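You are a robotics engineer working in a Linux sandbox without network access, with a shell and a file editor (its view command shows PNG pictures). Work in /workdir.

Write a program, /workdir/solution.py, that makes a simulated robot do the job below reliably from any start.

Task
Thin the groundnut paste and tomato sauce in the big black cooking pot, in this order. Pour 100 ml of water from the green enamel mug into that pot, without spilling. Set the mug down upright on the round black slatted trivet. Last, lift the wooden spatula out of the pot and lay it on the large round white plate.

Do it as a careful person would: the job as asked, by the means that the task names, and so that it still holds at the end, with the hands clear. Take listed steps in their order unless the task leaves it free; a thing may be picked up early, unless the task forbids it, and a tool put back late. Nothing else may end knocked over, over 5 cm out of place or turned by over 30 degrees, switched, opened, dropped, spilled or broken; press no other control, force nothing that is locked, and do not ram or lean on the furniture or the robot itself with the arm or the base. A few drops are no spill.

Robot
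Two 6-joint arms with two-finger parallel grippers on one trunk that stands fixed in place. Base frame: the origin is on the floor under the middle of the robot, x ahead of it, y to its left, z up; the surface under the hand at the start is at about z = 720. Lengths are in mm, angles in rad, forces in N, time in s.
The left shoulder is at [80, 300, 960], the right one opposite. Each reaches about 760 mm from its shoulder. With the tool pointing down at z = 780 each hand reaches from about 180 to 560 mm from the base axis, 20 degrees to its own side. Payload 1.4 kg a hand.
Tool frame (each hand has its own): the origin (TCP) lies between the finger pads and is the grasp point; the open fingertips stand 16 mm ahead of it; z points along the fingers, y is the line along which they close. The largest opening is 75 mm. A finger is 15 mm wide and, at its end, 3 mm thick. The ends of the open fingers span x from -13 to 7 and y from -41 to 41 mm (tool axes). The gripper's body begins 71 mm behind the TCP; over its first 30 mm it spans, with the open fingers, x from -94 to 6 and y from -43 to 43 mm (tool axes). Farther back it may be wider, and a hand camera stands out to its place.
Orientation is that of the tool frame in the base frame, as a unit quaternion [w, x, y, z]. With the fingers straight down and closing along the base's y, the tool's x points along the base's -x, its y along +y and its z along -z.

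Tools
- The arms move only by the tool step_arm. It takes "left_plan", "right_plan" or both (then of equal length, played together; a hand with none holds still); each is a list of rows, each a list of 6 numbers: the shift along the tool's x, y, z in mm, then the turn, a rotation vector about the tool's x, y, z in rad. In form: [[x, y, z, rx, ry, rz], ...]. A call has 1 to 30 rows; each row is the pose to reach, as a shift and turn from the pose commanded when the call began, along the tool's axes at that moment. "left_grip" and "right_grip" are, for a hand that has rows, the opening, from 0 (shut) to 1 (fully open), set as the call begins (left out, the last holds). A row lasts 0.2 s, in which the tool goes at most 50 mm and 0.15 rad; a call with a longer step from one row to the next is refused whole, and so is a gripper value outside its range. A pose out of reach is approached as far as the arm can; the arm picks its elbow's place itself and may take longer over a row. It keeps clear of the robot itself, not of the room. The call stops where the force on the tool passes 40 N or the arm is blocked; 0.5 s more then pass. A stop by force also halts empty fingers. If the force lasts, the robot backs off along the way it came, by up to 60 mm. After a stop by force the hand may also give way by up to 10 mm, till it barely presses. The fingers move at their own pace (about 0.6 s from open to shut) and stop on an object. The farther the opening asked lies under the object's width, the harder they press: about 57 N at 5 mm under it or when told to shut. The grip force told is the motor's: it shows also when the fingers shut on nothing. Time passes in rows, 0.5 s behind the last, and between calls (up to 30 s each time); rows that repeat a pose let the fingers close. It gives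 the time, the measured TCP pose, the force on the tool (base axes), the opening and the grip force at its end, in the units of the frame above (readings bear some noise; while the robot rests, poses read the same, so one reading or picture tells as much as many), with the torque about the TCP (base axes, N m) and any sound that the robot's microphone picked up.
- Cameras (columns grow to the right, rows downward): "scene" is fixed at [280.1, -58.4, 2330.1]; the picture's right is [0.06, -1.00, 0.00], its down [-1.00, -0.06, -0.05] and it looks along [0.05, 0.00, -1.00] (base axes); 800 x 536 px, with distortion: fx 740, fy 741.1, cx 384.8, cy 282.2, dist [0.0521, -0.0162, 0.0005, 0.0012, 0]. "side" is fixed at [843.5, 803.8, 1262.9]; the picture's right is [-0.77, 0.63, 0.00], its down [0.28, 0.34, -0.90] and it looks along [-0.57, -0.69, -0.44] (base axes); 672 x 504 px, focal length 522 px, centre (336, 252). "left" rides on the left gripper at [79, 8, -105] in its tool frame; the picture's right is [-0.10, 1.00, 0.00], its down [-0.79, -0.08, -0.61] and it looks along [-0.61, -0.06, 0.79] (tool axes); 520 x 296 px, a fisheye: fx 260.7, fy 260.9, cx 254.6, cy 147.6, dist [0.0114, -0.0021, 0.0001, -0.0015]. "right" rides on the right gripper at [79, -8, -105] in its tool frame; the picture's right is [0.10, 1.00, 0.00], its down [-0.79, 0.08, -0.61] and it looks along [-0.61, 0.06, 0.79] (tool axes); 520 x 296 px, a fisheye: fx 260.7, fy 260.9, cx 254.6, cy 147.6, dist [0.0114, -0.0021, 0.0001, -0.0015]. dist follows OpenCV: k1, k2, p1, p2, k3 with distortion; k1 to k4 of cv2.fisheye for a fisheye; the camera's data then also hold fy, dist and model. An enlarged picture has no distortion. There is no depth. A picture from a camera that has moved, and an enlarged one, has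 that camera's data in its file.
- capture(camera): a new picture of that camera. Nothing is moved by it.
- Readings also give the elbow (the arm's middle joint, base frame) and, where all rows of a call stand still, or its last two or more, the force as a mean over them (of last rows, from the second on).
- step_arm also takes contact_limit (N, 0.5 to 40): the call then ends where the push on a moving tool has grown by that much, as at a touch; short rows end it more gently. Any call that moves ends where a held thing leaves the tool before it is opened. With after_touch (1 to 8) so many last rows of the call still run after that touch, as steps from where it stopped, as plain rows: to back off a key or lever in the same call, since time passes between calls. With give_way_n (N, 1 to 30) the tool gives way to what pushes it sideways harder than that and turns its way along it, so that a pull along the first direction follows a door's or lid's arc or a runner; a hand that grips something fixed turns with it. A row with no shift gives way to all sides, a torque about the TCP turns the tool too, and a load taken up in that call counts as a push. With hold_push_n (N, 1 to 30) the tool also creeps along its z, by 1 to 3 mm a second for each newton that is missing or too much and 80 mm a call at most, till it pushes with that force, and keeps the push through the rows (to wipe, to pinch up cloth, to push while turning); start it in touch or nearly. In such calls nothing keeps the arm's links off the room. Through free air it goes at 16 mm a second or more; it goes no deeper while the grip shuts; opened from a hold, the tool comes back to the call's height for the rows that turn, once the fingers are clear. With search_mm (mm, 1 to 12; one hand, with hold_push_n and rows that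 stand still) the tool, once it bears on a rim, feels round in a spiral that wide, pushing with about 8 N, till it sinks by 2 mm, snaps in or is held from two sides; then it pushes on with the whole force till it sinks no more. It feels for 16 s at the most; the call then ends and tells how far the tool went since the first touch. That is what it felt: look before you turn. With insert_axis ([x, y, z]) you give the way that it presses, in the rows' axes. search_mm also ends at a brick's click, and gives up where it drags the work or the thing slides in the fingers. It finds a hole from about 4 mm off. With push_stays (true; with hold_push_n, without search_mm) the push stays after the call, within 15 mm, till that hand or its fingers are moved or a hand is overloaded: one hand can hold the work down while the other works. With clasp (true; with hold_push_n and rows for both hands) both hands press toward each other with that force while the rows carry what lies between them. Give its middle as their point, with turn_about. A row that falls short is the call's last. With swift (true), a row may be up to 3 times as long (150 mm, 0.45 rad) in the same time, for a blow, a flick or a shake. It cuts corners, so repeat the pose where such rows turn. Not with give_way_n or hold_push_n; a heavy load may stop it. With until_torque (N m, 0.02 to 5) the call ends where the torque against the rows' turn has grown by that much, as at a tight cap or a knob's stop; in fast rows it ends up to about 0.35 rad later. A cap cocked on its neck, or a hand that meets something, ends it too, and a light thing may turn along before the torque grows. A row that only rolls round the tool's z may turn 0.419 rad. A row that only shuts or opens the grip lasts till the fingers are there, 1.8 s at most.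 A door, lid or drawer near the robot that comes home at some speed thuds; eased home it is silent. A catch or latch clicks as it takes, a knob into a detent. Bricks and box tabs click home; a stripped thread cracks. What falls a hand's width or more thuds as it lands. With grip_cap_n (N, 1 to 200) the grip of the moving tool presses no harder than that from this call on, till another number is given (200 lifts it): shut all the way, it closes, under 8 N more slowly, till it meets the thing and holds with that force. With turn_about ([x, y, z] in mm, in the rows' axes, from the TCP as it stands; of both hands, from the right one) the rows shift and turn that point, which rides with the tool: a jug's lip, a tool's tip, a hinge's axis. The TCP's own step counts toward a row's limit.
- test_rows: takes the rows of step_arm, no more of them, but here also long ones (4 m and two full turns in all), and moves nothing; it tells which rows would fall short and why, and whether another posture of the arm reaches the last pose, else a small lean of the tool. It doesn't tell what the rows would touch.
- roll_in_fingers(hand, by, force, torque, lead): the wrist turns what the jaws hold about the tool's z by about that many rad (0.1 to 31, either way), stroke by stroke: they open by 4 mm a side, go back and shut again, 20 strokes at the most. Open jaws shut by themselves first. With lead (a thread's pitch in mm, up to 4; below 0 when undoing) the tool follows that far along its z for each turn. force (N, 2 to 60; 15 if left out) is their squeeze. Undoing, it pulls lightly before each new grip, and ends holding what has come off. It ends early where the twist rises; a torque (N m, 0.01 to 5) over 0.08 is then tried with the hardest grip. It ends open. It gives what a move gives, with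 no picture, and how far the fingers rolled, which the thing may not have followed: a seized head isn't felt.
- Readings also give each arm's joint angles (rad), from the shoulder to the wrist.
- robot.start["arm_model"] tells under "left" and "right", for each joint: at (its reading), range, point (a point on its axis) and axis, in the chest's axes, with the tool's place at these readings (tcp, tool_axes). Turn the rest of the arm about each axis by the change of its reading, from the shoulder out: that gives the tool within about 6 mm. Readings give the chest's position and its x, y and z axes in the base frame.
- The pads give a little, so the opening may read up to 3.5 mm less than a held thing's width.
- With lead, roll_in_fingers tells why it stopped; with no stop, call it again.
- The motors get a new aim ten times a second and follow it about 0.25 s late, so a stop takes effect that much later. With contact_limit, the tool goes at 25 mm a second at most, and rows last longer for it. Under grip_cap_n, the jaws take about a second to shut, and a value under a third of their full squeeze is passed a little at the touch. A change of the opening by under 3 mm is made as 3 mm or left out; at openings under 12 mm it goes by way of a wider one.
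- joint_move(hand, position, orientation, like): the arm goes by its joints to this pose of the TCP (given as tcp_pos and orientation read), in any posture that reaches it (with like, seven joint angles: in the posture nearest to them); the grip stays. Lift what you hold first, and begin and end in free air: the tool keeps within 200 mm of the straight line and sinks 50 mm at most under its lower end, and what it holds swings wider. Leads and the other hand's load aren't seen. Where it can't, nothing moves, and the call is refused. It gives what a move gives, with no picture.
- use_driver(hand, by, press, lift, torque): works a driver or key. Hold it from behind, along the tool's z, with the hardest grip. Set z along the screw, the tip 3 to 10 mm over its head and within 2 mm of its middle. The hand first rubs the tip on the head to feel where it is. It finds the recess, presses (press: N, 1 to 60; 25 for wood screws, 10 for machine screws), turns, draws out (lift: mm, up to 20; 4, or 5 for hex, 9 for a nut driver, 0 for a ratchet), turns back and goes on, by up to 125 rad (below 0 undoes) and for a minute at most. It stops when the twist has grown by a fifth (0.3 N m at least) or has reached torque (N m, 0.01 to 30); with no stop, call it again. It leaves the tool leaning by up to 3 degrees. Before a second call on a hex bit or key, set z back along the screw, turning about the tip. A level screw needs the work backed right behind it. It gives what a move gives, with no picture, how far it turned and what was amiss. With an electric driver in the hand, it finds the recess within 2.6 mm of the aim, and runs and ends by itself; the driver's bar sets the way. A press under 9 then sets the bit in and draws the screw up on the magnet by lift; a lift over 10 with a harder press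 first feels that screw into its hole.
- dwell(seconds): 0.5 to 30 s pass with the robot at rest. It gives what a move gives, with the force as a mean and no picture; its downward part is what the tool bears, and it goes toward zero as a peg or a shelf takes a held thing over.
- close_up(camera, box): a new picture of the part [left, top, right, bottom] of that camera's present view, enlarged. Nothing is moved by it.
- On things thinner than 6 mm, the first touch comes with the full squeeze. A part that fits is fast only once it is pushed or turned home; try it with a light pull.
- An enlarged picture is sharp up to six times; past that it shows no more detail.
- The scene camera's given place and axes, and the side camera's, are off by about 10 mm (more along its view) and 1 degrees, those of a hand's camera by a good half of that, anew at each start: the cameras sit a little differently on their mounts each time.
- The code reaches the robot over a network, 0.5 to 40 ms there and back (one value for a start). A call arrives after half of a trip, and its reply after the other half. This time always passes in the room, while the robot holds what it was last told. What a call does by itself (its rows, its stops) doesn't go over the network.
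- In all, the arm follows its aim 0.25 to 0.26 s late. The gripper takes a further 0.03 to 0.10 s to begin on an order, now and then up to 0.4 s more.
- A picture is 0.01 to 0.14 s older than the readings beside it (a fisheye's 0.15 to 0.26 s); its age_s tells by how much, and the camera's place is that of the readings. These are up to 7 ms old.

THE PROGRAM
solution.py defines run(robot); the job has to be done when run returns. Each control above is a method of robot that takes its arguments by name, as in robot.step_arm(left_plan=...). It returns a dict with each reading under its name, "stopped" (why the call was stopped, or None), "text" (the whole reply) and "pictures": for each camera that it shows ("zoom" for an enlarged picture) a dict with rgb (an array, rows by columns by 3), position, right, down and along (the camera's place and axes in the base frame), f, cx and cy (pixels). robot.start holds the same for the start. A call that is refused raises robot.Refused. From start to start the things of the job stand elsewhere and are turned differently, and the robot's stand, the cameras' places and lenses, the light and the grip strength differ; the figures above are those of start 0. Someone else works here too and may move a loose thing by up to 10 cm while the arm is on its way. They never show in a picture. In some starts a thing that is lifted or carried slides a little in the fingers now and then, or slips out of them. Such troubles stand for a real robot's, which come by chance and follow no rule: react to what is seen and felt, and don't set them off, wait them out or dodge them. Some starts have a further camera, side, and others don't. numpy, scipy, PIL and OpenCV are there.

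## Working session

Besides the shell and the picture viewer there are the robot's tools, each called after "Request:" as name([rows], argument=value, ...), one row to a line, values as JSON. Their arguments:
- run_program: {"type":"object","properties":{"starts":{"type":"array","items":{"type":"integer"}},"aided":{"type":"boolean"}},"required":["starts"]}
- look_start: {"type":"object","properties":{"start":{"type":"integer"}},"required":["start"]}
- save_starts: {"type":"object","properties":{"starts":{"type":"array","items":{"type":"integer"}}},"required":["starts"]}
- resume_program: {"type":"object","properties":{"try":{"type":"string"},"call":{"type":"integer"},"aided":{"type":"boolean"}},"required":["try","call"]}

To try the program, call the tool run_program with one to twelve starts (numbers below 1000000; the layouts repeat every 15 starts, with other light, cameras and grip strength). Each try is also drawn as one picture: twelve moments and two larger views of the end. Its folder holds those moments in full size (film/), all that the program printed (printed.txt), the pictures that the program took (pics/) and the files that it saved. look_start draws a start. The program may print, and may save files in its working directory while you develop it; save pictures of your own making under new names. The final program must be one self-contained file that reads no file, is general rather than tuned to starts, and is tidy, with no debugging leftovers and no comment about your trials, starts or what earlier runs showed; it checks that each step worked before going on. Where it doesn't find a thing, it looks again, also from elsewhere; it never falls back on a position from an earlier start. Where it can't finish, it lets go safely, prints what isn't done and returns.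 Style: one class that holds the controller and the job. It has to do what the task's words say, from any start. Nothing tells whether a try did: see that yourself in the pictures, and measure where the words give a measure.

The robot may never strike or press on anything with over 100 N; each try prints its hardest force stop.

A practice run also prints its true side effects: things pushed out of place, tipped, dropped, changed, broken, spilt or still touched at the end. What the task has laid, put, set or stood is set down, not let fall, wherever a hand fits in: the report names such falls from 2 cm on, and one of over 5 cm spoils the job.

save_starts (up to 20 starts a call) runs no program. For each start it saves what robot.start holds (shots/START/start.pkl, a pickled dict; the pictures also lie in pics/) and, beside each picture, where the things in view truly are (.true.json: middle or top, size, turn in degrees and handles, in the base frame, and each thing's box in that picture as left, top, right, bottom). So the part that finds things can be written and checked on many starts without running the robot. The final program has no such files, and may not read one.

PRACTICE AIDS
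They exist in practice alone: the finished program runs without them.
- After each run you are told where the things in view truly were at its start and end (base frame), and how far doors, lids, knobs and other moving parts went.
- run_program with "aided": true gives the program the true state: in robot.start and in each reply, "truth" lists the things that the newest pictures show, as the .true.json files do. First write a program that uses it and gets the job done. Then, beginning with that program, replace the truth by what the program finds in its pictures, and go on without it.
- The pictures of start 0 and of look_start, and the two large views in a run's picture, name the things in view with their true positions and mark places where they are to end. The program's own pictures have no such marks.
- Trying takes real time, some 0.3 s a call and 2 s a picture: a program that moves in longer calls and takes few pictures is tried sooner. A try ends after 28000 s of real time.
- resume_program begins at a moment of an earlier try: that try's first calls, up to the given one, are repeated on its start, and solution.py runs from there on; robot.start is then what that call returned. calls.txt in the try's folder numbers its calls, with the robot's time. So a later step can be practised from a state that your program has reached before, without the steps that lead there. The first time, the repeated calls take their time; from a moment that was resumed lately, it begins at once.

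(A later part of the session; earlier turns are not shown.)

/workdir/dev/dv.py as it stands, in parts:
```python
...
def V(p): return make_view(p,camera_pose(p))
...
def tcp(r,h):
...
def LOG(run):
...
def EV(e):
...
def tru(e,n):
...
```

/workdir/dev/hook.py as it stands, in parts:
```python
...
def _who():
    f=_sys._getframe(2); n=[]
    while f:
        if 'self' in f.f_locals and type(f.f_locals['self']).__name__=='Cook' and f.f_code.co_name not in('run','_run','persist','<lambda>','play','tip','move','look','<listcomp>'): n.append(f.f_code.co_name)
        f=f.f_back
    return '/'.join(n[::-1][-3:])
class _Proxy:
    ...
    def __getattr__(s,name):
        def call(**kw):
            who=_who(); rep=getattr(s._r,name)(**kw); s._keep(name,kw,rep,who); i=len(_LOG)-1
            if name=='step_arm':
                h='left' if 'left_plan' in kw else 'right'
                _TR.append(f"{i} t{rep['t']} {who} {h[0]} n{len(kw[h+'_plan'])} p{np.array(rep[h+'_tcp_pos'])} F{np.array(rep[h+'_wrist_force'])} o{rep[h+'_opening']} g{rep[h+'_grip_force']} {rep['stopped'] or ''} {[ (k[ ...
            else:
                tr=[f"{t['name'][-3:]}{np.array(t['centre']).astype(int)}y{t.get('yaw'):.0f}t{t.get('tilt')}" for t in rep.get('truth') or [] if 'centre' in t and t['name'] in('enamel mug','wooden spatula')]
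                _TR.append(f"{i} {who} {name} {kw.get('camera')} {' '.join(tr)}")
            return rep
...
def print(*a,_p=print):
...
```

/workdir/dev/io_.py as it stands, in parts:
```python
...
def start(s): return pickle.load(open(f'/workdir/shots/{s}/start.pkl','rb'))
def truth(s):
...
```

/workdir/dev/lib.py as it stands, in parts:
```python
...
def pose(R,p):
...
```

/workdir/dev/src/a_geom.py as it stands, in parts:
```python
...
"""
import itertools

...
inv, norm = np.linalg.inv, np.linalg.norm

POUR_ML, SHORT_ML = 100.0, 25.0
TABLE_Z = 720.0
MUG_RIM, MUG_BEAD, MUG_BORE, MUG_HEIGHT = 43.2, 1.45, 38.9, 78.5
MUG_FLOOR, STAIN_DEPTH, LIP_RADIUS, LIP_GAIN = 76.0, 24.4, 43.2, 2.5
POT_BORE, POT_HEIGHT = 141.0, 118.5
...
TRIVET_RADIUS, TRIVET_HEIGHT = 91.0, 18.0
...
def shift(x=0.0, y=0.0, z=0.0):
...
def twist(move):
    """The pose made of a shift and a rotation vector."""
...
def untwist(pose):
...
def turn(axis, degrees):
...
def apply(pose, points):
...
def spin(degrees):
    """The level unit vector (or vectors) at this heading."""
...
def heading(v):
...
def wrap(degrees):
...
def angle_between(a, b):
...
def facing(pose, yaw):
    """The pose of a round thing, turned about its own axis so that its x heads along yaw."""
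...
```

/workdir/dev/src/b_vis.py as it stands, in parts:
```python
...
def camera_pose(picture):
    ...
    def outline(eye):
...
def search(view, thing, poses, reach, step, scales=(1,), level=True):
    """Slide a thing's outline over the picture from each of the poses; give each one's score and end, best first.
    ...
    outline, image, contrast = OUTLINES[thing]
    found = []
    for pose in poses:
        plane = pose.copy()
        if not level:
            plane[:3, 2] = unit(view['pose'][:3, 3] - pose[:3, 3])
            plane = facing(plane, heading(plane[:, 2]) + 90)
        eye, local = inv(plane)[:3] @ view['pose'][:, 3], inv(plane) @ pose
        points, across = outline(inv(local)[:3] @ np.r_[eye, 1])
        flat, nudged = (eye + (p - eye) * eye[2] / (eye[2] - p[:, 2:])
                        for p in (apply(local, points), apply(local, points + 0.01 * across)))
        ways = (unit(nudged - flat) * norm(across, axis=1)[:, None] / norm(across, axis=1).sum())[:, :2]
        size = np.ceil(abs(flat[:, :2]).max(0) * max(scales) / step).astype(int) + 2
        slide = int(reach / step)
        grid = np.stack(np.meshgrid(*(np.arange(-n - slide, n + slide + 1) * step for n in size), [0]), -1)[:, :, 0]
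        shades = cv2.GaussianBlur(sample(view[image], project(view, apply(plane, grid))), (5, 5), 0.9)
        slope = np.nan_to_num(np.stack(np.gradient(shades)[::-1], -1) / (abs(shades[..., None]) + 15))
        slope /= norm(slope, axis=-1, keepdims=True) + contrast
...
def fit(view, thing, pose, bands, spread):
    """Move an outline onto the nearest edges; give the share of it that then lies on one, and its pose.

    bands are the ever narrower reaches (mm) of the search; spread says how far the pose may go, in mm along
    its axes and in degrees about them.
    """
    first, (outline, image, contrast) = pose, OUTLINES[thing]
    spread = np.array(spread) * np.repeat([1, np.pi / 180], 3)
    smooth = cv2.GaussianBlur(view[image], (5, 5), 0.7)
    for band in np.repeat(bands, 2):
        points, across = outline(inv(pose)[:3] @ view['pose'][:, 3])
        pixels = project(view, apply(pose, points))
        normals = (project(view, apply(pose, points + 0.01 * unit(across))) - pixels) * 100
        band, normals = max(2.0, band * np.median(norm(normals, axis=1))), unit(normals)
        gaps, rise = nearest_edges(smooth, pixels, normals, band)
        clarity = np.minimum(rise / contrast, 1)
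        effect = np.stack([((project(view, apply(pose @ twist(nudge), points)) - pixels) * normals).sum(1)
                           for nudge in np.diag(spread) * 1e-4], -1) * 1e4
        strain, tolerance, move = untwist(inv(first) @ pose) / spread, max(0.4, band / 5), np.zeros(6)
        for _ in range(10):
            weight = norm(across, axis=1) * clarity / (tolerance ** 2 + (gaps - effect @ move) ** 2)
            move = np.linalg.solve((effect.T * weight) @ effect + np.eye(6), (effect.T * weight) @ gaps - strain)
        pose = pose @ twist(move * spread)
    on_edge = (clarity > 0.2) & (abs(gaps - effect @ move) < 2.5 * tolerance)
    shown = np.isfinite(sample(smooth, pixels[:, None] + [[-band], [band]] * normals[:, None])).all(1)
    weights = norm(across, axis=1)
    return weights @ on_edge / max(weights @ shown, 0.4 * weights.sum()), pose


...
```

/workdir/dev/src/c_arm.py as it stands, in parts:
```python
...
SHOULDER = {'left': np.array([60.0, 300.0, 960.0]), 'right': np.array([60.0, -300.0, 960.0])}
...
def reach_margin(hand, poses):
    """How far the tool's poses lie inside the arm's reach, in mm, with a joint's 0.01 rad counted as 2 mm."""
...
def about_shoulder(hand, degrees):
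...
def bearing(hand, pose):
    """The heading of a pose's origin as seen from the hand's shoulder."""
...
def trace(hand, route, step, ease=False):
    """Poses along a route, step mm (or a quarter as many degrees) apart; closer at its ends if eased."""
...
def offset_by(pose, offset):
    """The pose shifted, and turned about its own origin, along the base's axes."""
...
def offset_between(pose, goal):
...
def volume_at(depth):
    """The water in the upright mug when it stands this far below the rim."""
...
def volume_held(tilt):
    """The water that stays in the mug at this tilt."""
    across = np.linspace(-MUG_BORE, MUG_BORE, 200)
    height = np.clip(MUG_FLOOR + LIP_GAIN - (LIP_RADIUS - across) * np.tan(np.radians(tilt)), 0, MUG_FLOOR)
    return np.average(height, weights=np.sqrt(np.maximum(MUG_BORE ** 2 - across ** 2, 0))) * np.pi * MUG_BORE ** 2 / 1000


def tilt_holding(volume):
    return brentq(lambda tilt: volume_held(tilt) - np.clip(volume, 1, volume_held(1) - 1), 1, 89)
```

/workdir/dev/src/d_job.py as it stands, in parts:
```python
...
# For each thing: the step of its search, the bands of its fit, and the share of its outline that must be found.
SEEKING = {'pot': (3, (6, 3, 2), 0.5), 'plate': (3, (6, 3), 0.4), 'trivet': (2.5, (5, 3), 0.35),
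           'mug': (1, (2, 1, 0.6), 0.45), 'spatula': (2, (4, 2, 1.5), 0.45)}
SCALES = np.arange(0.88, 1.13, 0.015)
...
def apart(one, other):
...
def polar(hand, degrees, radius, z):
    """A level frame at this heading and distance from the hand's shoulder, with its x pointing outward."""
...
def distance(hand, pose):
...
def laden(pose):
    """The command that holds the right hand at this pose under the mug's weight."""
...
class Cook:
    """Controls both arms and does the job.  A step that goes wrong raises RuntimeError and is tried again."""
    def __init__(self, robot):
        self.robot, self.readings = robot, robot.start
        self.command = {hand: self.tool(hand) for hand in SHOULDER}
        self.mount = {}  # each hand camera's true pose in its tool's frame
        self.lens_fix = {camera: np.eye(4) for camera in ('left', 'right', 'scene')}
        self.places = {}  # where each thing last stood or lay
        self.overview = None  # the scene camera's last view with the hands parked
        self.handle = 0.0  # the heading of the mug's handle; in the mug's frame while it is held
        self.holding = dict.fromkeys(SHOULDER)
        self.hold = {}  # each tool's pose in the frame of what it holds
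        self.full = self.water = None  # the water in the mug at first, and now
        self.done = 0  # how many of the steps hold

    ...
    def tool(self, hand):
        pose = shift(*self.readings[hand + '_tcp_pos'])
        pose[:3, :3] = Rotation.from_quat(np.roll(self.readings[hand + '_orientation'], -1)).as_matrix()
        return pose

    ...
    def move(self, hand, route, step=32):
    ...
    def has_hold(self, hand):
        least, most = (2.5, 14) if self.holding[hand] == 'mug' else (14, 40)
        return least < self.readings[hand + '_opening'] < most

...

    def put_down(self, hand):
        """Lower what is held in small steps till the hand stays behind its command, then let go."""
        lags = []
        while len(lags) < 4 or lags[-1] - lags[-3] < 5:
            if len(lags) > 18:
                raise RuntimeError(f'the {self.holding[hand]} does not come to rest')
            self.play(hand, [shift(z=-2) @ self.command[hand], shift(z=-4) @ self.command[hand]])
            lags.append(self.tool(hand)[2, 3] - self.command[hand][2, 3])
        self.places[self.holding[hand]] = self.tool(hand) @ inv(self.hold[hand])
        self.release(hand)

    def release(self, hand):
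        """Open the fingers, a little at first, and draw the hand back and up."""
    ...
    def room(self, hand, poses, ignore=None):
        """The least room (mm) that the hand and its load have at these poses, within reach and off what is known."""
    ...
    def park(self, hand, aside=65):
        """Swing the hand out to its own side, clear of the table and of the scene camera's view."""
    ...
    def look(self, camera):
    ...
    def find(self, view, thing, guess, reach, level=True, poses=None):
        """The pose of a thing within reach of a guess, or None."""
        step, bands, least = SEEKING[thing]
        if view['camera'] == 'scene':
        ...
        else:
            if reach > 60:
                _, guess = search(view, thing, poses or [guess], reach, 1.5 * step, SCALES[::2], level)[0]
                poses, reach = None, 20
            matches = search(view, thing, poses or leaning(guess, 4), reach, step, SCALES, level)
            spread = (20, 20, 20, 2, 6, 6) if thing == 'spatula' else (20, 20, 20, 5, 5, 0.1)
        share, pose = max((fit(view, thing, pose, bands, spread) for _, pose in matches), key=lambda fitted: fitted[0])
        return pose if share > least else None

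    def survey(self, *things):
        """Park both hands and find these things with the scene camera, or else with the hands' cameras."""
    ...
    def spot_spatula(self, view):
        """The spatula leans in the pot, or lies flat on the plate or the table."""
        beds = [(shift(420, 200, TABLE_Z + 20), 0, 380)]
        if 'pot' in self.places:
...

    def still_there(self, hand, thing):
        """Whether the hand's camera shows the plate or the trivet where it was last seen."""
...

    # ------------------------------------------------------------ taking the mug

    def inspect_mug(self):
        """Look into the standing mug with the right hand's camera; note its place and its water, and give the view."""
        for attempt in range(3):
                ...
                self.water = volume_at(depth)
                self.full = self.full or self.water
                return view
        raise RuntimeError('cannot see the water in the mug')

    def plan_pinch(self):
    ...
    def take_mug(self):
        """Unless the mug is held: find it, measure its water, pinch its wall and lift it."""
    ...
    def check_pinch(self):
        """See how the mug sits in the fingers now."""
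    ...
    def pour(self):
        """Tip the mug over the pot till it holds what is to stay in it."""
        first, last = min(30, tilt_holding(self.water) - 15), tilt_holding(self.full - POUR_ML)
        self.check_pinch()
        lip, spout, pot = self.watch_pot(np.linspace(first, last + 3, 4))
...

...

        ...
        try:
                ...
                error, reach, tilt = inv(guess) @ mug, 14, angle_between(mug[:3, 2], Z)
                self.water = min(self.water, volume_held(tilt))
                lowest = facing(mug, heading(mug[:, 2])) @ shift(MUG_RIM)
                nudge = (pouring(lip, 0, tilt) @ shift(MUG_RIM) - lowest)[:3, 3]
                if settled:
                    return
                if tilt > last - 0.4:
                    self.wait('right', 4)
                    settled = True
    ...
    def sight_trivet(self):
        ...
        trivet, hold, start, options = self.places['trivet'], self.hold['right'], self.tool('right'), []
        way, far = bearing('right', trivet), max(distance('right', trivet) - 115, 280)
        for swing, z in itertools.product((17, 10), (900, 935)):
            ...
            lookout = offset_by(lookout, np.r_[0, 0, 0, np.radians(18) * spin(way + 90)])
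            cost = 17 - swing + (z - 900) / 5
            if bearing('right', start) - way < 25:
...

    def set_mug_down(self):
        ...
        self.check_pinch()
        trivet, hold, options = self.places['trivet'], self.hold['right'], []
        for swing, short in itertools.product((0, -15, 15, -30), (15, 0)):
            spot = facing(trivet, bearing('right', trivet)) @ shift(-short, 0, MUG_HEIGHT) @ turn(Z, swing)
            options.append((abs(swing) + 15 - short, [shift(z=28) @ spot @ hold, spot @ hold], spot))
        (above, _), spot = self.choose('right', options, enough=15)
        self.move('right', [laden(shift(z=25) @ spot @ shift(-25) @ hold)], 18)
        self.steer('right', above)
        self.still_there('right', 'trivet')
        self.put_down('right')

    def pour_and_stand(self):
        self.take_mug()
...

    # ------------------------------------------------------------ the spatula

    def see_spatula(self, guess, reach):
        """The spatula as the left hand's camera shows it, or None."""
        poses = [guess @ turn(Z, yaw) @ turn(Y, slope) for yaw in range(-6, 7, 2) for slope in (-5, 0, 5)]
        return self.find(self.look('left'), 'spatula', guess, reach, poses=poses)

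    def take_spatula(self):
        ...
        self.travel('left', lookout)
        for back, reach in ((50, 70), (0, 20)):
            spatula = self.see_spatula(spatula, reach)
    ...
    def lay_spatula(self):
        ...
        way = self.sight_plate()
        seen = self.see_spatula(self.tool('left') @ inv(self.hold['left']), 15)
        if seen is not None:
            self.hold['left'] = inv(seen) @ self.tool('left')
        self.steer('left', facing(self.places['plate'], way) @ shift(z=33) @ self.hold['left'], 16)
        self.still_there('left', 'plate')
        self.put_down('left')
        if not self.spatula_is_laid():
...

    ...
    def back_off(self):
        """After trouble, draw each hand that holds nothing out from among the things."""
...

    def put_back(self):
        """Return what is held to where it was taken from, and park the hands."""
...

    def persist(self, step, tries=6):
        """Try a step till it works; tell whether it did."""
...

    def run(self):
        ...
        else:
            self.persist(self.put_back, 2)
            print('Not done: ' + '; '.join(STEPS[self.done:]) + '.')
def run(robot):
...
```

```bash
cd /workdir/dev; python sh.py 3 560 008_start1:55,59,68 008_start4:102,111 008_start0:53; for s in 0 1; do grep -E "set_mug_down|release" ../runs/008_start$s/trace.txt | sed 's/ula\[.*//; s/pour_and_stand.//; s/set_mug_down.//' | cut -c1-110; done
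```

```text
50 sight_trivet capture scene mug[497 -12 936]y42t29 
51 t79.0 sight_trivet r n30 p[ 291.4 -439.9  909.3] F[-4.9  1.8 -4.4] o6.8 g49.9  
52 t79.9 sight_trivet r n2 p[ 291.1 -439.6  905.2] F[-2.6  1.2 -3.6] o6.8 g49.1  
53 sight_trivet capture right mug[ 318 -415  873]y-28t18 
54 check_pinch/see_mug_near capture right mug[ 318 -415  873]y-28t18 
55 t83.3 <genexpr>/r n10 p[ 300.5 -530.   830.7] F[1.3 0.8 0.1] o6.8 g49.2  
56 t85.0 steer r n6 p[ 315.1 -540.3  816.2] F[-2.3  1.9 -1.3] o6.8 g48.4  
57 still_there capture right mug[ 347 -518  789]y-25t1 
58 t86.2 put_down r n2 p[ 316.5 -541.5  814.6] F[-0.9  0.8 -1.2] o6.8 g49.5  
59 t87.1 put_down r n2 p[ 317.7 -542.3  810.7] F[-1.8  0.8 -0.9] o6.8 g48.9  
60 t88.0 put_down r n2 p[ 319.5 -543.9  808. ] F[-1.2 -0.6 -0.6] o6.8 g49.5  
61 t88.9 put_down r n2 p[ 320.5 -544.3  805.9] F[-0.7 -0.9  0. ] o6.8 g48.9  
62 t89.8 put_down r n2 p[ 322.1 -545.9  805.6] F[-1.7  0.   3.1] o6.8 g48.8  
63 t91.2 put_down/release/grip r n1 p[ 321.6 -546.2  805.6] F[-0.3 -0.2  0.4] o15.8 g0.1  
64 t92.1 put_down/release/grip r n1 p[ 321.8 -546.   805.6] F[ 0.2 -0.4  0.6] o37.8 g0.1  
65 t95.0 put_down/release r n12 p[ 301.1 -533.8  904.3] F[ 0.9  1.2 -2.2] o37.8 g0.0  
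102 t152.9 put_down/release/grip l n1 p[352.5 332.1 742. ] F[-0.2 -0.4  4.2] o31.7 g0.0  
103 t153.8 put_down/release/grip l n1 p[352.2 326.9 743. ] F[-0.4 -1.4  5.1] o53.5 g0.1  
104 t156.9 lay_spatula/put_down/release l n13 p[346.2 326.3 862.6] F[-0.3 -0.6 -1.6] o53.7 g0.0  
52 sight_trivet capture scene mug[522  80 948]y-153t29 
53 t82.8 sight_trivet r n30 p[ 302.3 -437.   954.3] F[-2.3  2.1 -1.6] o6.8 g45.8  
54 t84.3 sight_trivet r n5 p[ 293.7 -431.   908. ] F[-3.5  1.7 -3.8] o6.8 g45.6  
55 sight_trivet capture right mug[ 310 -387  884]y127t17 
56 check_pinch/see_mug_near capture right mug[ 310 -387  884]y127t17 
57 t88.1 <genexpr>/r n11 p[ 294.8 -516.9  806.9] F[ 1.3  1.7 -1. ] o6.8 g45.5  
58 t89.8 steer r n6 p[ 323.4 -533.5  805.1] F[-2.7  2.3  5.9] o6.8 g44.9  
59 still_there capture right mug[ 347 -492  782]y130t11 
60 t91.0 put_down r n2 p[ 324.9 -534.4  804.7] F[-4.9  2.8 10.1] o6.8 g44.8  
61 t92.0 put_down r n2 p[ 328.5 -536.5  804.7] F[-3.3  2.   8.1] o6.8 g45.7  
62 t92.9 put_down r n2 p[ 332.4 -538.6  804.1] F[-3.3  0.9 12. ] o6.8 g45.6  
63 t93.8 put_down r n2 p[ 334.3 -540.3  803.6] F[-2.7  2.  11.3] o6.8 g45.2  
64 t94.8 put_down/release/grip r n1 p[ 330.7 -537.3  793.9] F[-0.6  0.6  2.8] o15.8 g0.1  
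65 t95.7 put_down/release/grip r n1 p[ 330.1 -537.1  793.3] F[0.3 0.2 2.7] o37.8 g0.1  
66 t98.8 put_down/release r n13 p[ 306.2 -525.3  903.1] F[ 0.7  0.6 -2.6] o37.8 g0.1  
103 t156.7 put_down/release/grip l n1 p[399. 394. 745.] F[-1.  -0.4  2.2] o31.9 g0.0  
104 t157.6 put_down/release/grip l n1 p[400.2 394.2 744.7] F[ 0.1 -1.   0.9] o53.9 g0.1  
105 t160.7 lay_spatula/put_down/release l n13 p[397.1 390.9 862.8] F[ 0.   0.2 -2.3] o53.9 g0.0  
```

View /workdir/view/a.png

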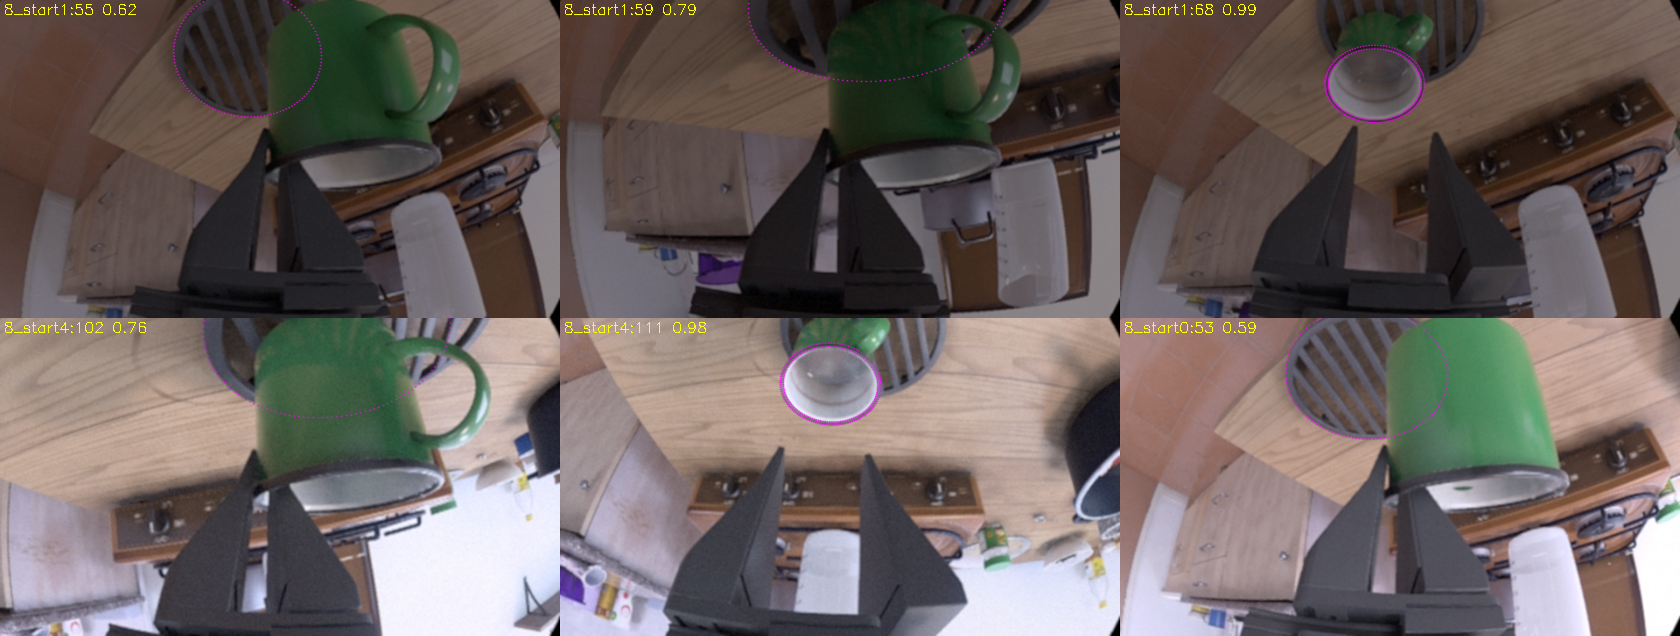

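```bash
cd /workdir/dev; python - <<'E'
p='src/a_geom.py'; s=open(p).read()
s=s.replace("MUG_FLOOR, STAIN_DEPTH, LIP_RADIUS, LIP_GAIN = 76.0, 24.4, 43.2, 2.5","MUG_FLOOR, STAIN_DEPTH = 76.0, 24.4  # below the rim\nLIP_HEAD = 3.2  # how high the water stands over the lip when it stops running")
open(p,'w').write(s)
p='src/c_arm.py'; s=open(p).read()
old=s[s.index("    height = np.clip(MUG_FLOOR"):s.index("def tilt_holding")]
new='''    tilt = np.radians(tilt)
    height = np.clip(MUG_FLOOR + LIP_HEAD / np.cos(tilt) - (MUG_RIM - across) * np.tan(tilt), 0, MUG_FLOOR)
    return volume_at(MUG_FLOOR - np.average(height, weights=np.sqrt(np.maximum(MUG_BORE ** 2 - across ** 2, 0))))


'''
s=s.replace(old,new)
s=s.replace("np.clip(volume, 1, volume_held(1) - 1), 1, 89)","np.clip(volume, volume_held(83), volume_held(10)), 9, 84)")
open(p,'w').write(s)
p='src/d_job.py'; s=open(p).read()
s=s.replace("'trivet': (2.5, (5, 3), 0.35)","'trivet': (2.5, (5, 3), 0.5)").replace("'plate': (3, (6, 3), 0.4)","'plate': (3, (6, 3), 0.5)")
old=s[s.index("        way, far = bearing('right', trivet)"):s.index("            cost = 17 - swing")]
new="""        way, far = bearing('right', trivet), max(distance('right', trivet) - 125, 270)
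        for swing, z in itertools.product((17, 10), (900, 935)):
            lookout = polar('right', way + swing, far, z) @ turn(Z, 20 - swing) @ hold
            lookout = offset_by(lookout, np.r_[0, 0, 0, np.radians(24) * spin(way + 110)])
"""
s=s.replace(old,new)
old=s[s.index("        trivet, hold, options = self.places['trivet'], self.hold['right'], []"):s.index("            options.append((abs(swing) + 15 - short")]
new="""        trivet, hold, options = self.places['trivet'], self.hold['right'], []
        way = bearing('right', trivet)
        upright = about_shoulder('right', way - bearing('right', self.places['mug'])) @ self.places['mug']
        upright[:3, 3] = *trivet[:2, 3], max(trivet[2, 3], TABLE_Z + TRIVET_HEIGHT) + MUG_HEIGHT
        for swing, short in itertools.product((0, -15, 15, -30), (12, 0)):
            spot = facing(upright, way) @ shift(-short) @ turn(Z, swing)
"""
s=s.replace(old,new).replace("abs(swing) + 15 - short, [shift(z=28)","abs(swing) + 12 - short, [shift(z=22)")
s=s.replace("""        self.still_there('right', 'trivet')
""","""        self.check_unmoved('right', 'trivet')
""").replace("""        self.still_there('left', 'plate')
""","""        self.check_unmoved('left', 'plate')
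""")
old=s[s.index("    def still_there"):s.index("    # ------------------------------------------------------------ taking the mug")]
new='''    def check_unmoved(self, hand, thing):
        """Make sure that the plate or the trivet is still under what the hand is about to put down."""
        seen = self.find(self.look(hand), thing, self.places[thing], 25)
        if seen is None or apart(seen, self.places[thing]) > 35:
            raise RuntimeError(f'the {thing} is no longer where it was')

'''
s=s.replace(old,new)
s=s.replace("""        seen = self.see_spatula(self.tool('left') @ inv(self.hold['left']), 15)
        if seen is not None:
            self.hold['left'] = inv(seen) @ self.tool('left')
""","")
s=s.replace("""            if reach > 60:
                _, guess = search(view, thing, poses or [guess], reach, 1.5 * step, SCALES[::2], level)[0]
                poses, reach = None, 20
""","""            if reach > 60:
                _, guess = search(view, thing, [guess], reach, 1.5 * step, SCALES[::2], level)[0]
                reach = 20
""")
s=s.replace("(20, 20, 20, 2, 6, 6) if thing == 'spatula'","(20, 20, 20, 2, 2, 4) if thing == 'spatula'")
s=s.replace("""for yaw in range(-6, 7, 2) for slope in (-5, 0, 5)]
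        return self.find(self.look('left'), 'spatula', guess, reach, poses=poses)""","""for yaw in range(-6, 7, 2) for slope in (-3, 0, 3)]
        return self.find(self.look('left'), 'spatula', guess, reach, level=False, poses=poses)""")
s=s.replace("((50, 70), (0, 20))","((50, 55), (0, 20))")
open(p,'w').write(s)
E
cat > t_sp.py <<'E'
from dv import *
import dv
c=Cook.__new__(Cook); f0=dv.fit; buf=[]
def f(*a): o=f0(*a); buf.append(o); return o
dv.fit=f
for r in sys.argv[1:]:
    L=LOG(r)
    for i,e in enumerate(L):
        if 'take_spatula/see' in e['who']:
            v=EV(e); c.look=lambda cam:v; g=e['finds'][0][1]; reach=e['finds'][0][2][0]
            if reach>50: reach=55
            else: g=prev
            buf.clear(); t0=time.time(); c.see_spatula(g,reach); sh,T=max(buf,key=lambda x:x[0]); prev=T; t=tru(e,'wooden spatula')
            Tt=shift(*t['centre'])@turn(Z,t['yaw'])@turn(Y,t['tilt'])
            print(r[-8:],i,'%.2f'%sh,(inv(Tt)@T)[:3,3].round(),np.degrees(untwist(inv(Tt)@T)[3:]).round(),'| old',(inv(Tt)@e['fits'][0][2])[:3,3].round(),'guess',(inv(Tt)@g)[:3,3].round(),'tool',(inv(Tt)@tcp(e2,'left'))[:3,3].round(),'%.1fs'%(time.time()-t0))
        if 'left_tcp_pos' in e['rep']: e2=e['rep']
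print([(t,round(volume_held(t),1)) for t in (59.2,60.25,61.25,69.5,75,80,83)],[round(tilt_holding(v),1) for v in (10,20,35,80,180,250,400)])
E
python t_sp.py 008_start{0,1,2,4}
```

```text
8_start0 75 0.96 [15.  3.  1.] [1. 1. 4.] | old [14.  4.  2.] guess [-9. -5. -8.] tool [-33.  10. 124.] 1.3s
8_start0 77 0.97 [11. -0.  1.] [ 4. -0.  4.] | old [11. -1.  1.] guess [15.  3.  1.] tool [ 3. -2. 57.] 1.2s
8_start0 80 0.92 [ 7. -2.  0.] [5. 0. 4.] | old [ 7. -2.  0.] guess [11. -0.  1.] tool [ 6. -2.  8.] 2.1s
8_start0 82 0.94 [11. -1. -0.] [ 2. -0.  4.] | old [11. -1. -0.] guess [ 7. -2.  0.] tool [ 2. -4.  4.] 2.5s
8_start1 75 0.96 [9. 6. 2.] [3. 2. 3.] | old [9. 6. 2.] guess [-28.   9.  -6.] tool [-52.  13. 127.] 1.2s
8_start1 77 0.94 [7. 1. 3.] [5. 1. 3.] | old [7. 1. 3.] guess [9. 6. 2.] tool [-1.  2. 59.] 1.0s
8_start1 80 0.90 [ 4. -1.  3.] [5. 1. 2.] | old [ 4. -1.  3.] guess [7. 1. 3.] tool [ 3. -2.  9.] 4.4s
8_start2 160 0.89 [ 2. -6.  0.] [1. 1. 1.] | old [ 2. -6.  0.] guess [ 11. -21.   4.] tool [-13. -11. 137.] 1.4s
8_start2 162 0.97 [ 1. -2. -2.] [3. 2. 1.] | old [ 1. -2. -2.] guess [ 2. -6.  0.] tool [ -8. -10.  58.] 1.0s
8_start2 165 0.95 [-2. -0. -1.] [1. 2. 1.] | old [-2. -0. -1.] guess [ 1. -2. -2.] tool [-4. -2.  3.] 7.4s
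8_start4 117 0.48 [ 43. -13. -46.] [ -4. -31.   8.] | old [ 27.  -8. -25.] guess [ 26.   9. -63.] tool [-38.  12.  56.] 1.0s
8_start4 119 0.48 [ 27.  -8. -47.] [ -4. -26.   5.] | old [ 7. -1. -6.] guess [ 43. -13. -46.] tool [20. -3. 32.] 1.0s
8_start4 122 0.48 [ 15.  -3. -35.] [ -6. -22.   3.] | old [ 4.  1. -6.] guess [ 27.  -8. -47.] tool [18. -0. -1.] 0.8s
[(59.2, np.float64(91.3)), (60.25, np.float64(86.0)), (61.25, np.float64(81.1)), (69.5, np.float64(46.0)), (75, np.float64(27.4)), (80, np.float64(13.7)), (83, np.float64(7.3))] [81.7, 77.6, 72.6, 61.5, 44.6, 32.2, 10.0]
```

```bash
cd /workdir/dev; python - <<'E'
p='src/b_vis.py'; s=open(p).read()
old=s[s.index("        points, across = outline(inv(local)[:3] @ np.r_[eye, 1])"):s.index("        flat, nudged")]
new="""        points, across = outline(inv(pose)[:3] @ view['pose'][:, 3])
        before_lens = apply(local, points)[:, 2] / eye[2] < 0.5
        points, across = points[before_lens], across[before_lens]
"""
s=s.replace(old,new)
open(p,'w').write(s)
p='src/d_job.py'; s=open(p).read()
old=s[s.index("        beds = [(shift(420"):s.index("    def check_unmoved")]
new="""        turns = [turn(Z, yaw) for yaw in range(0, 360, 4)]
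        matches = search(view, 'spatula', [shift(420, 200, TABLE_Z + 20) @ way for way in turns], 380, 3)
        if 'pot' in self.places:
            pot = shift(*self.places['pot'][:2, 3], TABLE_Z + 96)
            matches = [match for match in matches if apart(match[1], pot) > POT_BORE]
            matches += search(view, 'spatula', [pot @ way @ turn(Y, 34) for way in turns], 130, 3, level=False)
        _, guess = max(matches, key=lambda match: match[0])
        return self.find(view, 'spatula', guess, 10, False, [guess @ turn(Z, yaw) for yaw in (-2, 0, 2)])

"""
s=s.replace(old,new)
open(p,'w').write(s)
E
python - <<'E'
import dv
from dv import *
D=[(59.2,101.2),(60.25,93.6),(61.25,87.0),(69.5,56.6)]
for h in (4,4.3,4.6,5): dv.LIP_HEAD=h; print(h,[round(volume_held(t)-v,1) for t,v in D])
E
sed -i 's/LIP_HEAD = 3.2/LIP_HEAD = 4.4/' src/a_geom.py
cat > t_scene2.py <<'E'
from dv import *
import dv
f0=dv.fit; buf=[]
def f(*a): o=f0(*a); buf.append(o); return o
dv.fit=f
for n in range(20):
    S=start(n); th=truth(n); c=Cook.__new__(Cook); c.places={}; c.lens_fix={'scene':np.eye(4)}
    v=V(S['pictures']['scene']); v['camera']='scene'; o=[]; t0=time.time()
    for t,nm in(('pot','black cooking pot'),('spatula','wooden spatula'),('trivet','trivet'),('plate','dinner plate')):
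        ok=c.spot(v,t); o.append(f"{t[:3]} %.2f {(c.places[t][:3,3]-th[nm]['centre']).round().astype(int) if ok else None}"%buf[-1][0])
    print(n,*o,'%.1fs'%(time.time()-t0))
E
python t_scene2.py
```

```text
4 [np.float64(-5.5), np.float64(-3.2), np.float64(-1.6), np.float64(-7.1)]
4.3 [np.float64(-3.8), np.float64(-1.6), np.float64(0.0), np.float64(-5.7)]
4.6 [np.float64(-2.0), np.float64(0.1), np.float64(1.7), np.float64(-4.4)]
5 [np.float64(0.3), np.float64(2.4), np.float64(3.9), np.float64(-2.5)]
0 pot 1.00 [  0 -14  59] spa 1.00 [ -1 -14  -3] tri 0.73 [ -8 -20  11] pla 0.58 [  2 -12  13] 2.5s
1 pot 0.90 [-19 -23  58] spa 1.00 [-21 -21   9] tri 0.74 [-23 -28  15] pla 0.67 [-22 -20  18] 2.3s
2 pot 0.67 [24  3 58] spa 0.89 [26  2 -6] tri 0.92 [23  5  6] pla 1.00 [22  4 16] 2.4s
3 pot 0.98 [ 25 -15  59] spa 0.99 [ 29 -11  19] tri 0.29 None pla 0.68 [ 28 -13  15] 2.2s
4 pot 0.89 [-15   7  59] spa 1.00 [-17   8   5] tri 0.84 [-25   8  12] pla 0.68 [-13  11  21] 2.3s
5 pot 0.88 [ 1  8 58] spa 1.00 [ 7  8 13] tri 0.58 [ 8  8 12] pla 0.75 [ 0  9 18] 2.2s
6 pot 1.00 [-10  29  58] spa 1.00 [-10  30  -6] tri 0.72 [-16  31   4] pla 0.62 [-10  32  23] 2.2s
7 pot 0.98 [-1 18 58] spa 0.99 [ 2 20 12] tri 0.82 [-6 17 11] pla 0.81 [ 3 21 16] 2.1s
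8 pot 0.92 [ 1  6 58] spa 1.00 [ 2  6 -2] tri 0.44 None pla 0.70 [-3  8 19] 2.1s
9 pot 0.82 [ 18 -17  58] spa 1.00 [ 17 -13  11] tri 0.68 [ 17 -19  17] pla 1.00 [ 20 -15  15] 2.2s
10 pot 0.77 [ 16 -13  58] spa 0.99 [14 -9 14] tri 0.54 [ 19 -17  10] pla 0.96 [ 11 -12  15] 2.1s
11 pot 0.75 [-7 -6 59] spa 0.96 [-7 -6  3] tri 0.73 [ -5 -10  10] pla 0.82 [-11  -6  18] 2.2s
12 pot 0.77 [28 17 58] spa 1.00 [27 22 15] tri 0.62 [26 22 12] pla 0.88 [32 21 22] 2.2s
13 pot 1.00 [ 15 -19  59] spa 0.97 [ 16 -19   6] tri 0.40 None pla 0.85 [ 15 -18  11] 2.2s
14 pot 0.88 [  2 -14  58] spa 1.00 [  1 -12  10] tri 0.74 [  5 -16  12] pla 0.86 [ -3 -14  16] 2.3s
15 pot 0.99 [ 14 -14  58] spa 1.00 [ 15 -15  -9] tri 0.83 [ 14 -21  11] pla 0.59 [ 11 -13  16] 2.3s
16 pot 0.99 [-1 11 59] spa 0.88 [  3  15 -12] tri 0.62 [10  5  6] pla 0.59 [-7 10 15] 2.3s
17 pot 0.79 [19 19 59] spa 0.38 [ 254 -324  -70] tri 0.81 [15 23  5] pla 1.00 [22 24 26] 2.3s
18 pot 0.99 [ 1  5 58] spa 0.99 [ 2 10 16] tri 0.35 None pla 0.68 [ 1 10 22] 2.3s
19 pot 0.73 [-19  11  60] spa 0.99 [-20  14  12] tri 0.90 [-19  10  10] pla 0.88 [-23  14  22] 2.4s
```

```bash
cd /workdir/dev; sed -i 's/LIP_HEAD = 4.4/LIP_HEAD = 4.75/; s/POUR_ML, SHORT_ML = 100.0, 25.0/POUR_ML, SHORT_ML = 100.0, 8.0  # what is to be poured, and by how much it may fall short/' src/a_geom.py; python - <<'E'
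p='src/d_job.py'; s=open(p).read()
def rep(a,b):
    global s
    assert s.count(a)==1,(s.count(a),a); s=s.replace(a,b)
def between(a,b,new):
    global s
    i=s.index(a); j=s.index(b,i); s=s[:i]+new+s[j:]
rep("'spatula': (2, (4, 2, 1.5), 0.45)","'spatula': (2, (4, 2, 1.5), 0.6)")
rep("""            matches += search(view, 'spatula', [pot @ way @ turn(Y, 34) for way in turns], 130, 3, level=False)
""","""            score, pose = search(view, 'spatula', [pot @ way @ turn(Y, 34) for way in turns], 130, 3, level=False)[0]
            sight = (pose - view['pose'])[:3, 3]
            matches.append((score, shift(*sight * (pot - pose)[2, 3] / sight[2]) @ pose))
""")
rep("""        self.full = self.water = None  # the water in the mug at first, and now
""","""        self.full = self.water = None  # the water in the mug before it was first tipped, and now
        self.last_tilt = None  # the tilt at which the last pour ended
""")
rep("""                self.full = self.full or self.water
                return view
""","""                return
""")
rep("note its place and its water, and give the view.","note its place and its water.")
between("        first, last = min(30","        self.check_pinch()","""        self.full = self.full or self.water
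        clinging = np.clip(self.water - volume_held(self.last_tilt), 0, 12) if self.last_tilt else 0
        first, last = min(30, tilt_holding(self.water) - 15), tilt_holding(self.full - POUR_ML - clinging)
""")
rep("""                self.water = min(self.water, volume_held(tilt))
""","")
rep("""                if settled:
                    return
""","""                if settled:
                    self.last_tilt, self.water = tilt, volume_held(tilt) + clinging
                    return
""")
between("    def pour_and_stand(self):","    # ------------------------------------------------------------ the spatula","""    def is_short(self):
        return self.full is None or self.full - self.water < POUR_ML - SHORT_ML

    def pour_and_stand(self):
        \"\"\"Pour and set the mug down; then check the pour by the water that is left, and the mug's place.\"\"\"
        self.take_mug()
        if self.is_short():
            self.pour()
            print(f'By the tilt, {self.full - self.water:.1f} of {self.full:.1f} ml are poured.')
        self.done = 1
        self.set_mug_down()
        self.inspect_mug()
        print(f'By the level, {self.full - self.water:.1f} ml are poured.')
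        if self.is_short():
            self.done = 0
            raise RuntimeError('too little water is poured')
        lean = angle_between(self.places['mug'][:3, 2], Z)
        self.survey('trivet', 'mug')
        if lean > 12 or apart(self.places['mug'], self.places['trivet']) > 36:
            raise RuntimeError('the mug does not stand upright in the middle of the trivet')
        self.done = 2

""")
between("    def put_back(self):","    def persist(","""    def let_go(self):
        \"\"\"Return what is held to where it was taken from, or else put it down where it is; park the hands.\"\"\"
        self.back_off()
        for hand, thing in self.holding.items():
            if thing:
                here, above = self.tool(hand), shift(z=30) @ self.places[thing] @ self.hold[hand]
                options = [(z, [here, *(shift(z=max(0, z - pose[2, 3])) @ pose for pose in (here, above)), above])
                           for z in range(880, 1001, 20)]
                with contextlib.suppress(RuntimeError):
                    route, = self.choose(hand, options, enough=15)
                    self.move(hand, [laden(pose) if thing == 'mug' else pose for pose in route[1:]], 16)
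                self.put_down(hand, 260)
            self.park(hand)

""")
rep("self.persist(self.put_back, 2)","self.persist(self.let_go, 2)")
rep("def put_down(self, hand):","def put_down(self, hand, most=72):")
rep("if len(lags) > 18:","if 4 * len(lags) > most:")
open(p,'w').write(s)
p='src/a_geom.py'; s=open(p).read(); rep("import itertools","import contextlib\nimport itertools"); open(p,'w').write(s)
s=open('hook.py').read(); s=s.replace("'<lambda>',","'<lambda>','<genexpr>','pour_and_stand',"); open('hook.py','w').write(s)
E
cat > t_dry.py <<'E'
# dry run of the planners with true places (no pictures)
from dv import *
import dv,traceback,io,contextlib,os
class R:
    Refused=ZeroDivisionError
    def __init__(s,n): s.start=start(n); s.P={h:tcp(s.start,h) for h in SHOULDER}; s.o={h:75 for h in SHOULDER}; s.t=0
    def step_arm(s,**k):
        for h in SHOULDER:
            if h+'_plan' in k:
                Q=[s.P[h]@twist(np.array(r)) for r in k[h+'_plan']]
                for a,b in zip([s.P[h]]+Q,Q):
                    d=untwist(inv(a)@b); assert norm(d[:3])<50 and norm(d[3:])<.15,(d,)
                m=reach_margin(h,np.array(Q)).min(); s.P[h]=Q[-1]; s.t+=.2*len(Q)+.5
                if m<3: print('   LOW',h,round(m),[f.name for f in traceback.extract_stack()[-6:-3]])
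            if h+'_grip' in k: s.o[h]=max(k[h+'_grip']*75,6 if h=='right' else 24)
        r=dict(stopped=None,text='')
        for h in SHOULDER: r[h+'_tcp_pos']=s.P[h][:3,3]; r[h+'_orientation']=np.roll(Rotation.from_matrix(s.P[h][:3,:3]).as_quat(),1); r[h+'_opening']=s.o[h]
        return r
class Dry(Cook):
    def tool(s,h):
        T=Cook.tool(s,h)
        return offset_by(T,-offset_between(T,laden(T))) if getattr(s,'holding',{}).get(h)=='mug' else T
    def look(s,c): return dict(camera=c,pose=s.tool(c)@s.mount[c] if c in s.mount else np.eye(4))
    def calibrate(s,h): s.park(h); s.mount[h]=inv(tcp(s.robot.start,h))@camera_pose(s.robot.start['pictures'][h])
    def spot(s,v,t): s.places.setdefault(t,s.T[t]); return True
    def find(s,v,t,g,*a,**k): return g
    def enlarge(s,v,p): return v
    def see_tipped_mug(s,pot,g,r): return pot,g
    def put_down(s,h,m=0): s.move(h,[shift(z=-30)@s.command[h]]); s.places[s.holding[h]]=s.tool(h)@inv(s.hold[h]); s.release(h)
    def choose(s,h,o,ignore=None,enough=28):
        t=time.time(); nm=sys._getframe(1).f_code.co_name
        try: c=Cook.choose(s,h,o,ignore,enough)
        except RuntimeError:
            print('    FAIL',[f.name for f in traceback.extract_stack()[-4:-1]])
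            for x in sorted(o,key=lambda x:x[0])[:1]: print('     ',[(p[:3,3].astype(int).tolist(),round(s.room(h,p[None],ignore)),round(float(reach_margin(h,p)))) for p in x[1]])
            raise SystemError
        r=c[0]; room=s.room(h,trace(h,r,30) if len(r)>1 else np.array(r),ignore); k=[x[0] for x in o if x[1] is r][0]
        if room<enough-8 or time.time()-t>2: print('   ',nm,'room',round(room),'cost',round(k),'%.1fs'%(time.time()-t))
        return c
    def plan_pour(s,*a):
        lip,sp=Cook.plan_pour(s,*a); s.info=((lip[:2,3]-s.places['pot'][:2,3]).round(),round(heading(lip[:,0])),sp); return lip,sp
FULL=float(os.environ.get('FULL',180)); MV=np.array(eval(os.environ.get('MV','{}')) or [0,0]); WHAT=os.environ.get('WHAT','').split(',')
dv.fit=lambda v,t,p,*a:(1,p); dv.clutter_beside=lambda v,p,h:np.maximum(0,1-abs(wrap(h))/30)+np.maximum(0,1-abs(wrap(h-110))/30)
dv.water_depth=lambda v,m:(1,MUG_FLOOR-(c.water or FULL)/4.754)
for n in (map(int,sys.argv[1:]) if sys.argv[1:] else range(15)):
    th=truth(n); r=R(n); c=Dry(r); g=lambda k,z,w:shift(*th[k]['centre'][:2]+MV*(w in WHAT),z)
    m=th['enamel mug']; c.handle=m['yaw']; pot=g('black cooking pot',838.5,'pot')
    c.T=dict(mug=shift(*-16*spin(m['yaw']))@g('enamel mug',798.5,'mug'),pot=pot,plate=g('dinner plate',744,'plate'),trivet=g('trivet',738,'trivet'),spatula=shift(pot[0,3]-60,pot[1,3]-73,816)@turn(Z,64)@turn(Y,34))
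    o=io.StringIO()
    with contextlib.redirect_stdout(o),contextlib.suppress(SystemError): c.run()
    L=[l for l in o.getvalue().split('\n') if l.startswith(('  ','Trou','Not'))]
    if L or os.environ.get('V'): print('layout',n,'t',round(r.t),'pour',getattr(c,'info',None),*['\n'+l for l in L[:6]])
E
python t_dry.py; echo ---; FULL=125 python t_dry.py
```

```text
layout 7 t 123 pour (array([-16.,  32.]), 151, 105) 
    plan_pinch room 11 cost 56 0.0s
layout 11 t 119 pour (array([-53., -32.]), 135, 105) 
    carry_to room 11 cost 1 0.0s
---
layout 2 t 123 pour (array([-39., -17.]), 134, 120) 
    carry_to room 19 cost 1 0.0s
layout 7 t 129 pour (array([-16.,  32.]), 151, 105) 
    plan_pinch room 11 cost 56 0.0s
layout 11 t 124 pour (array([-53., -32.]), 135, 105) 
    carry_to room 11 cost 1 0.0s
```

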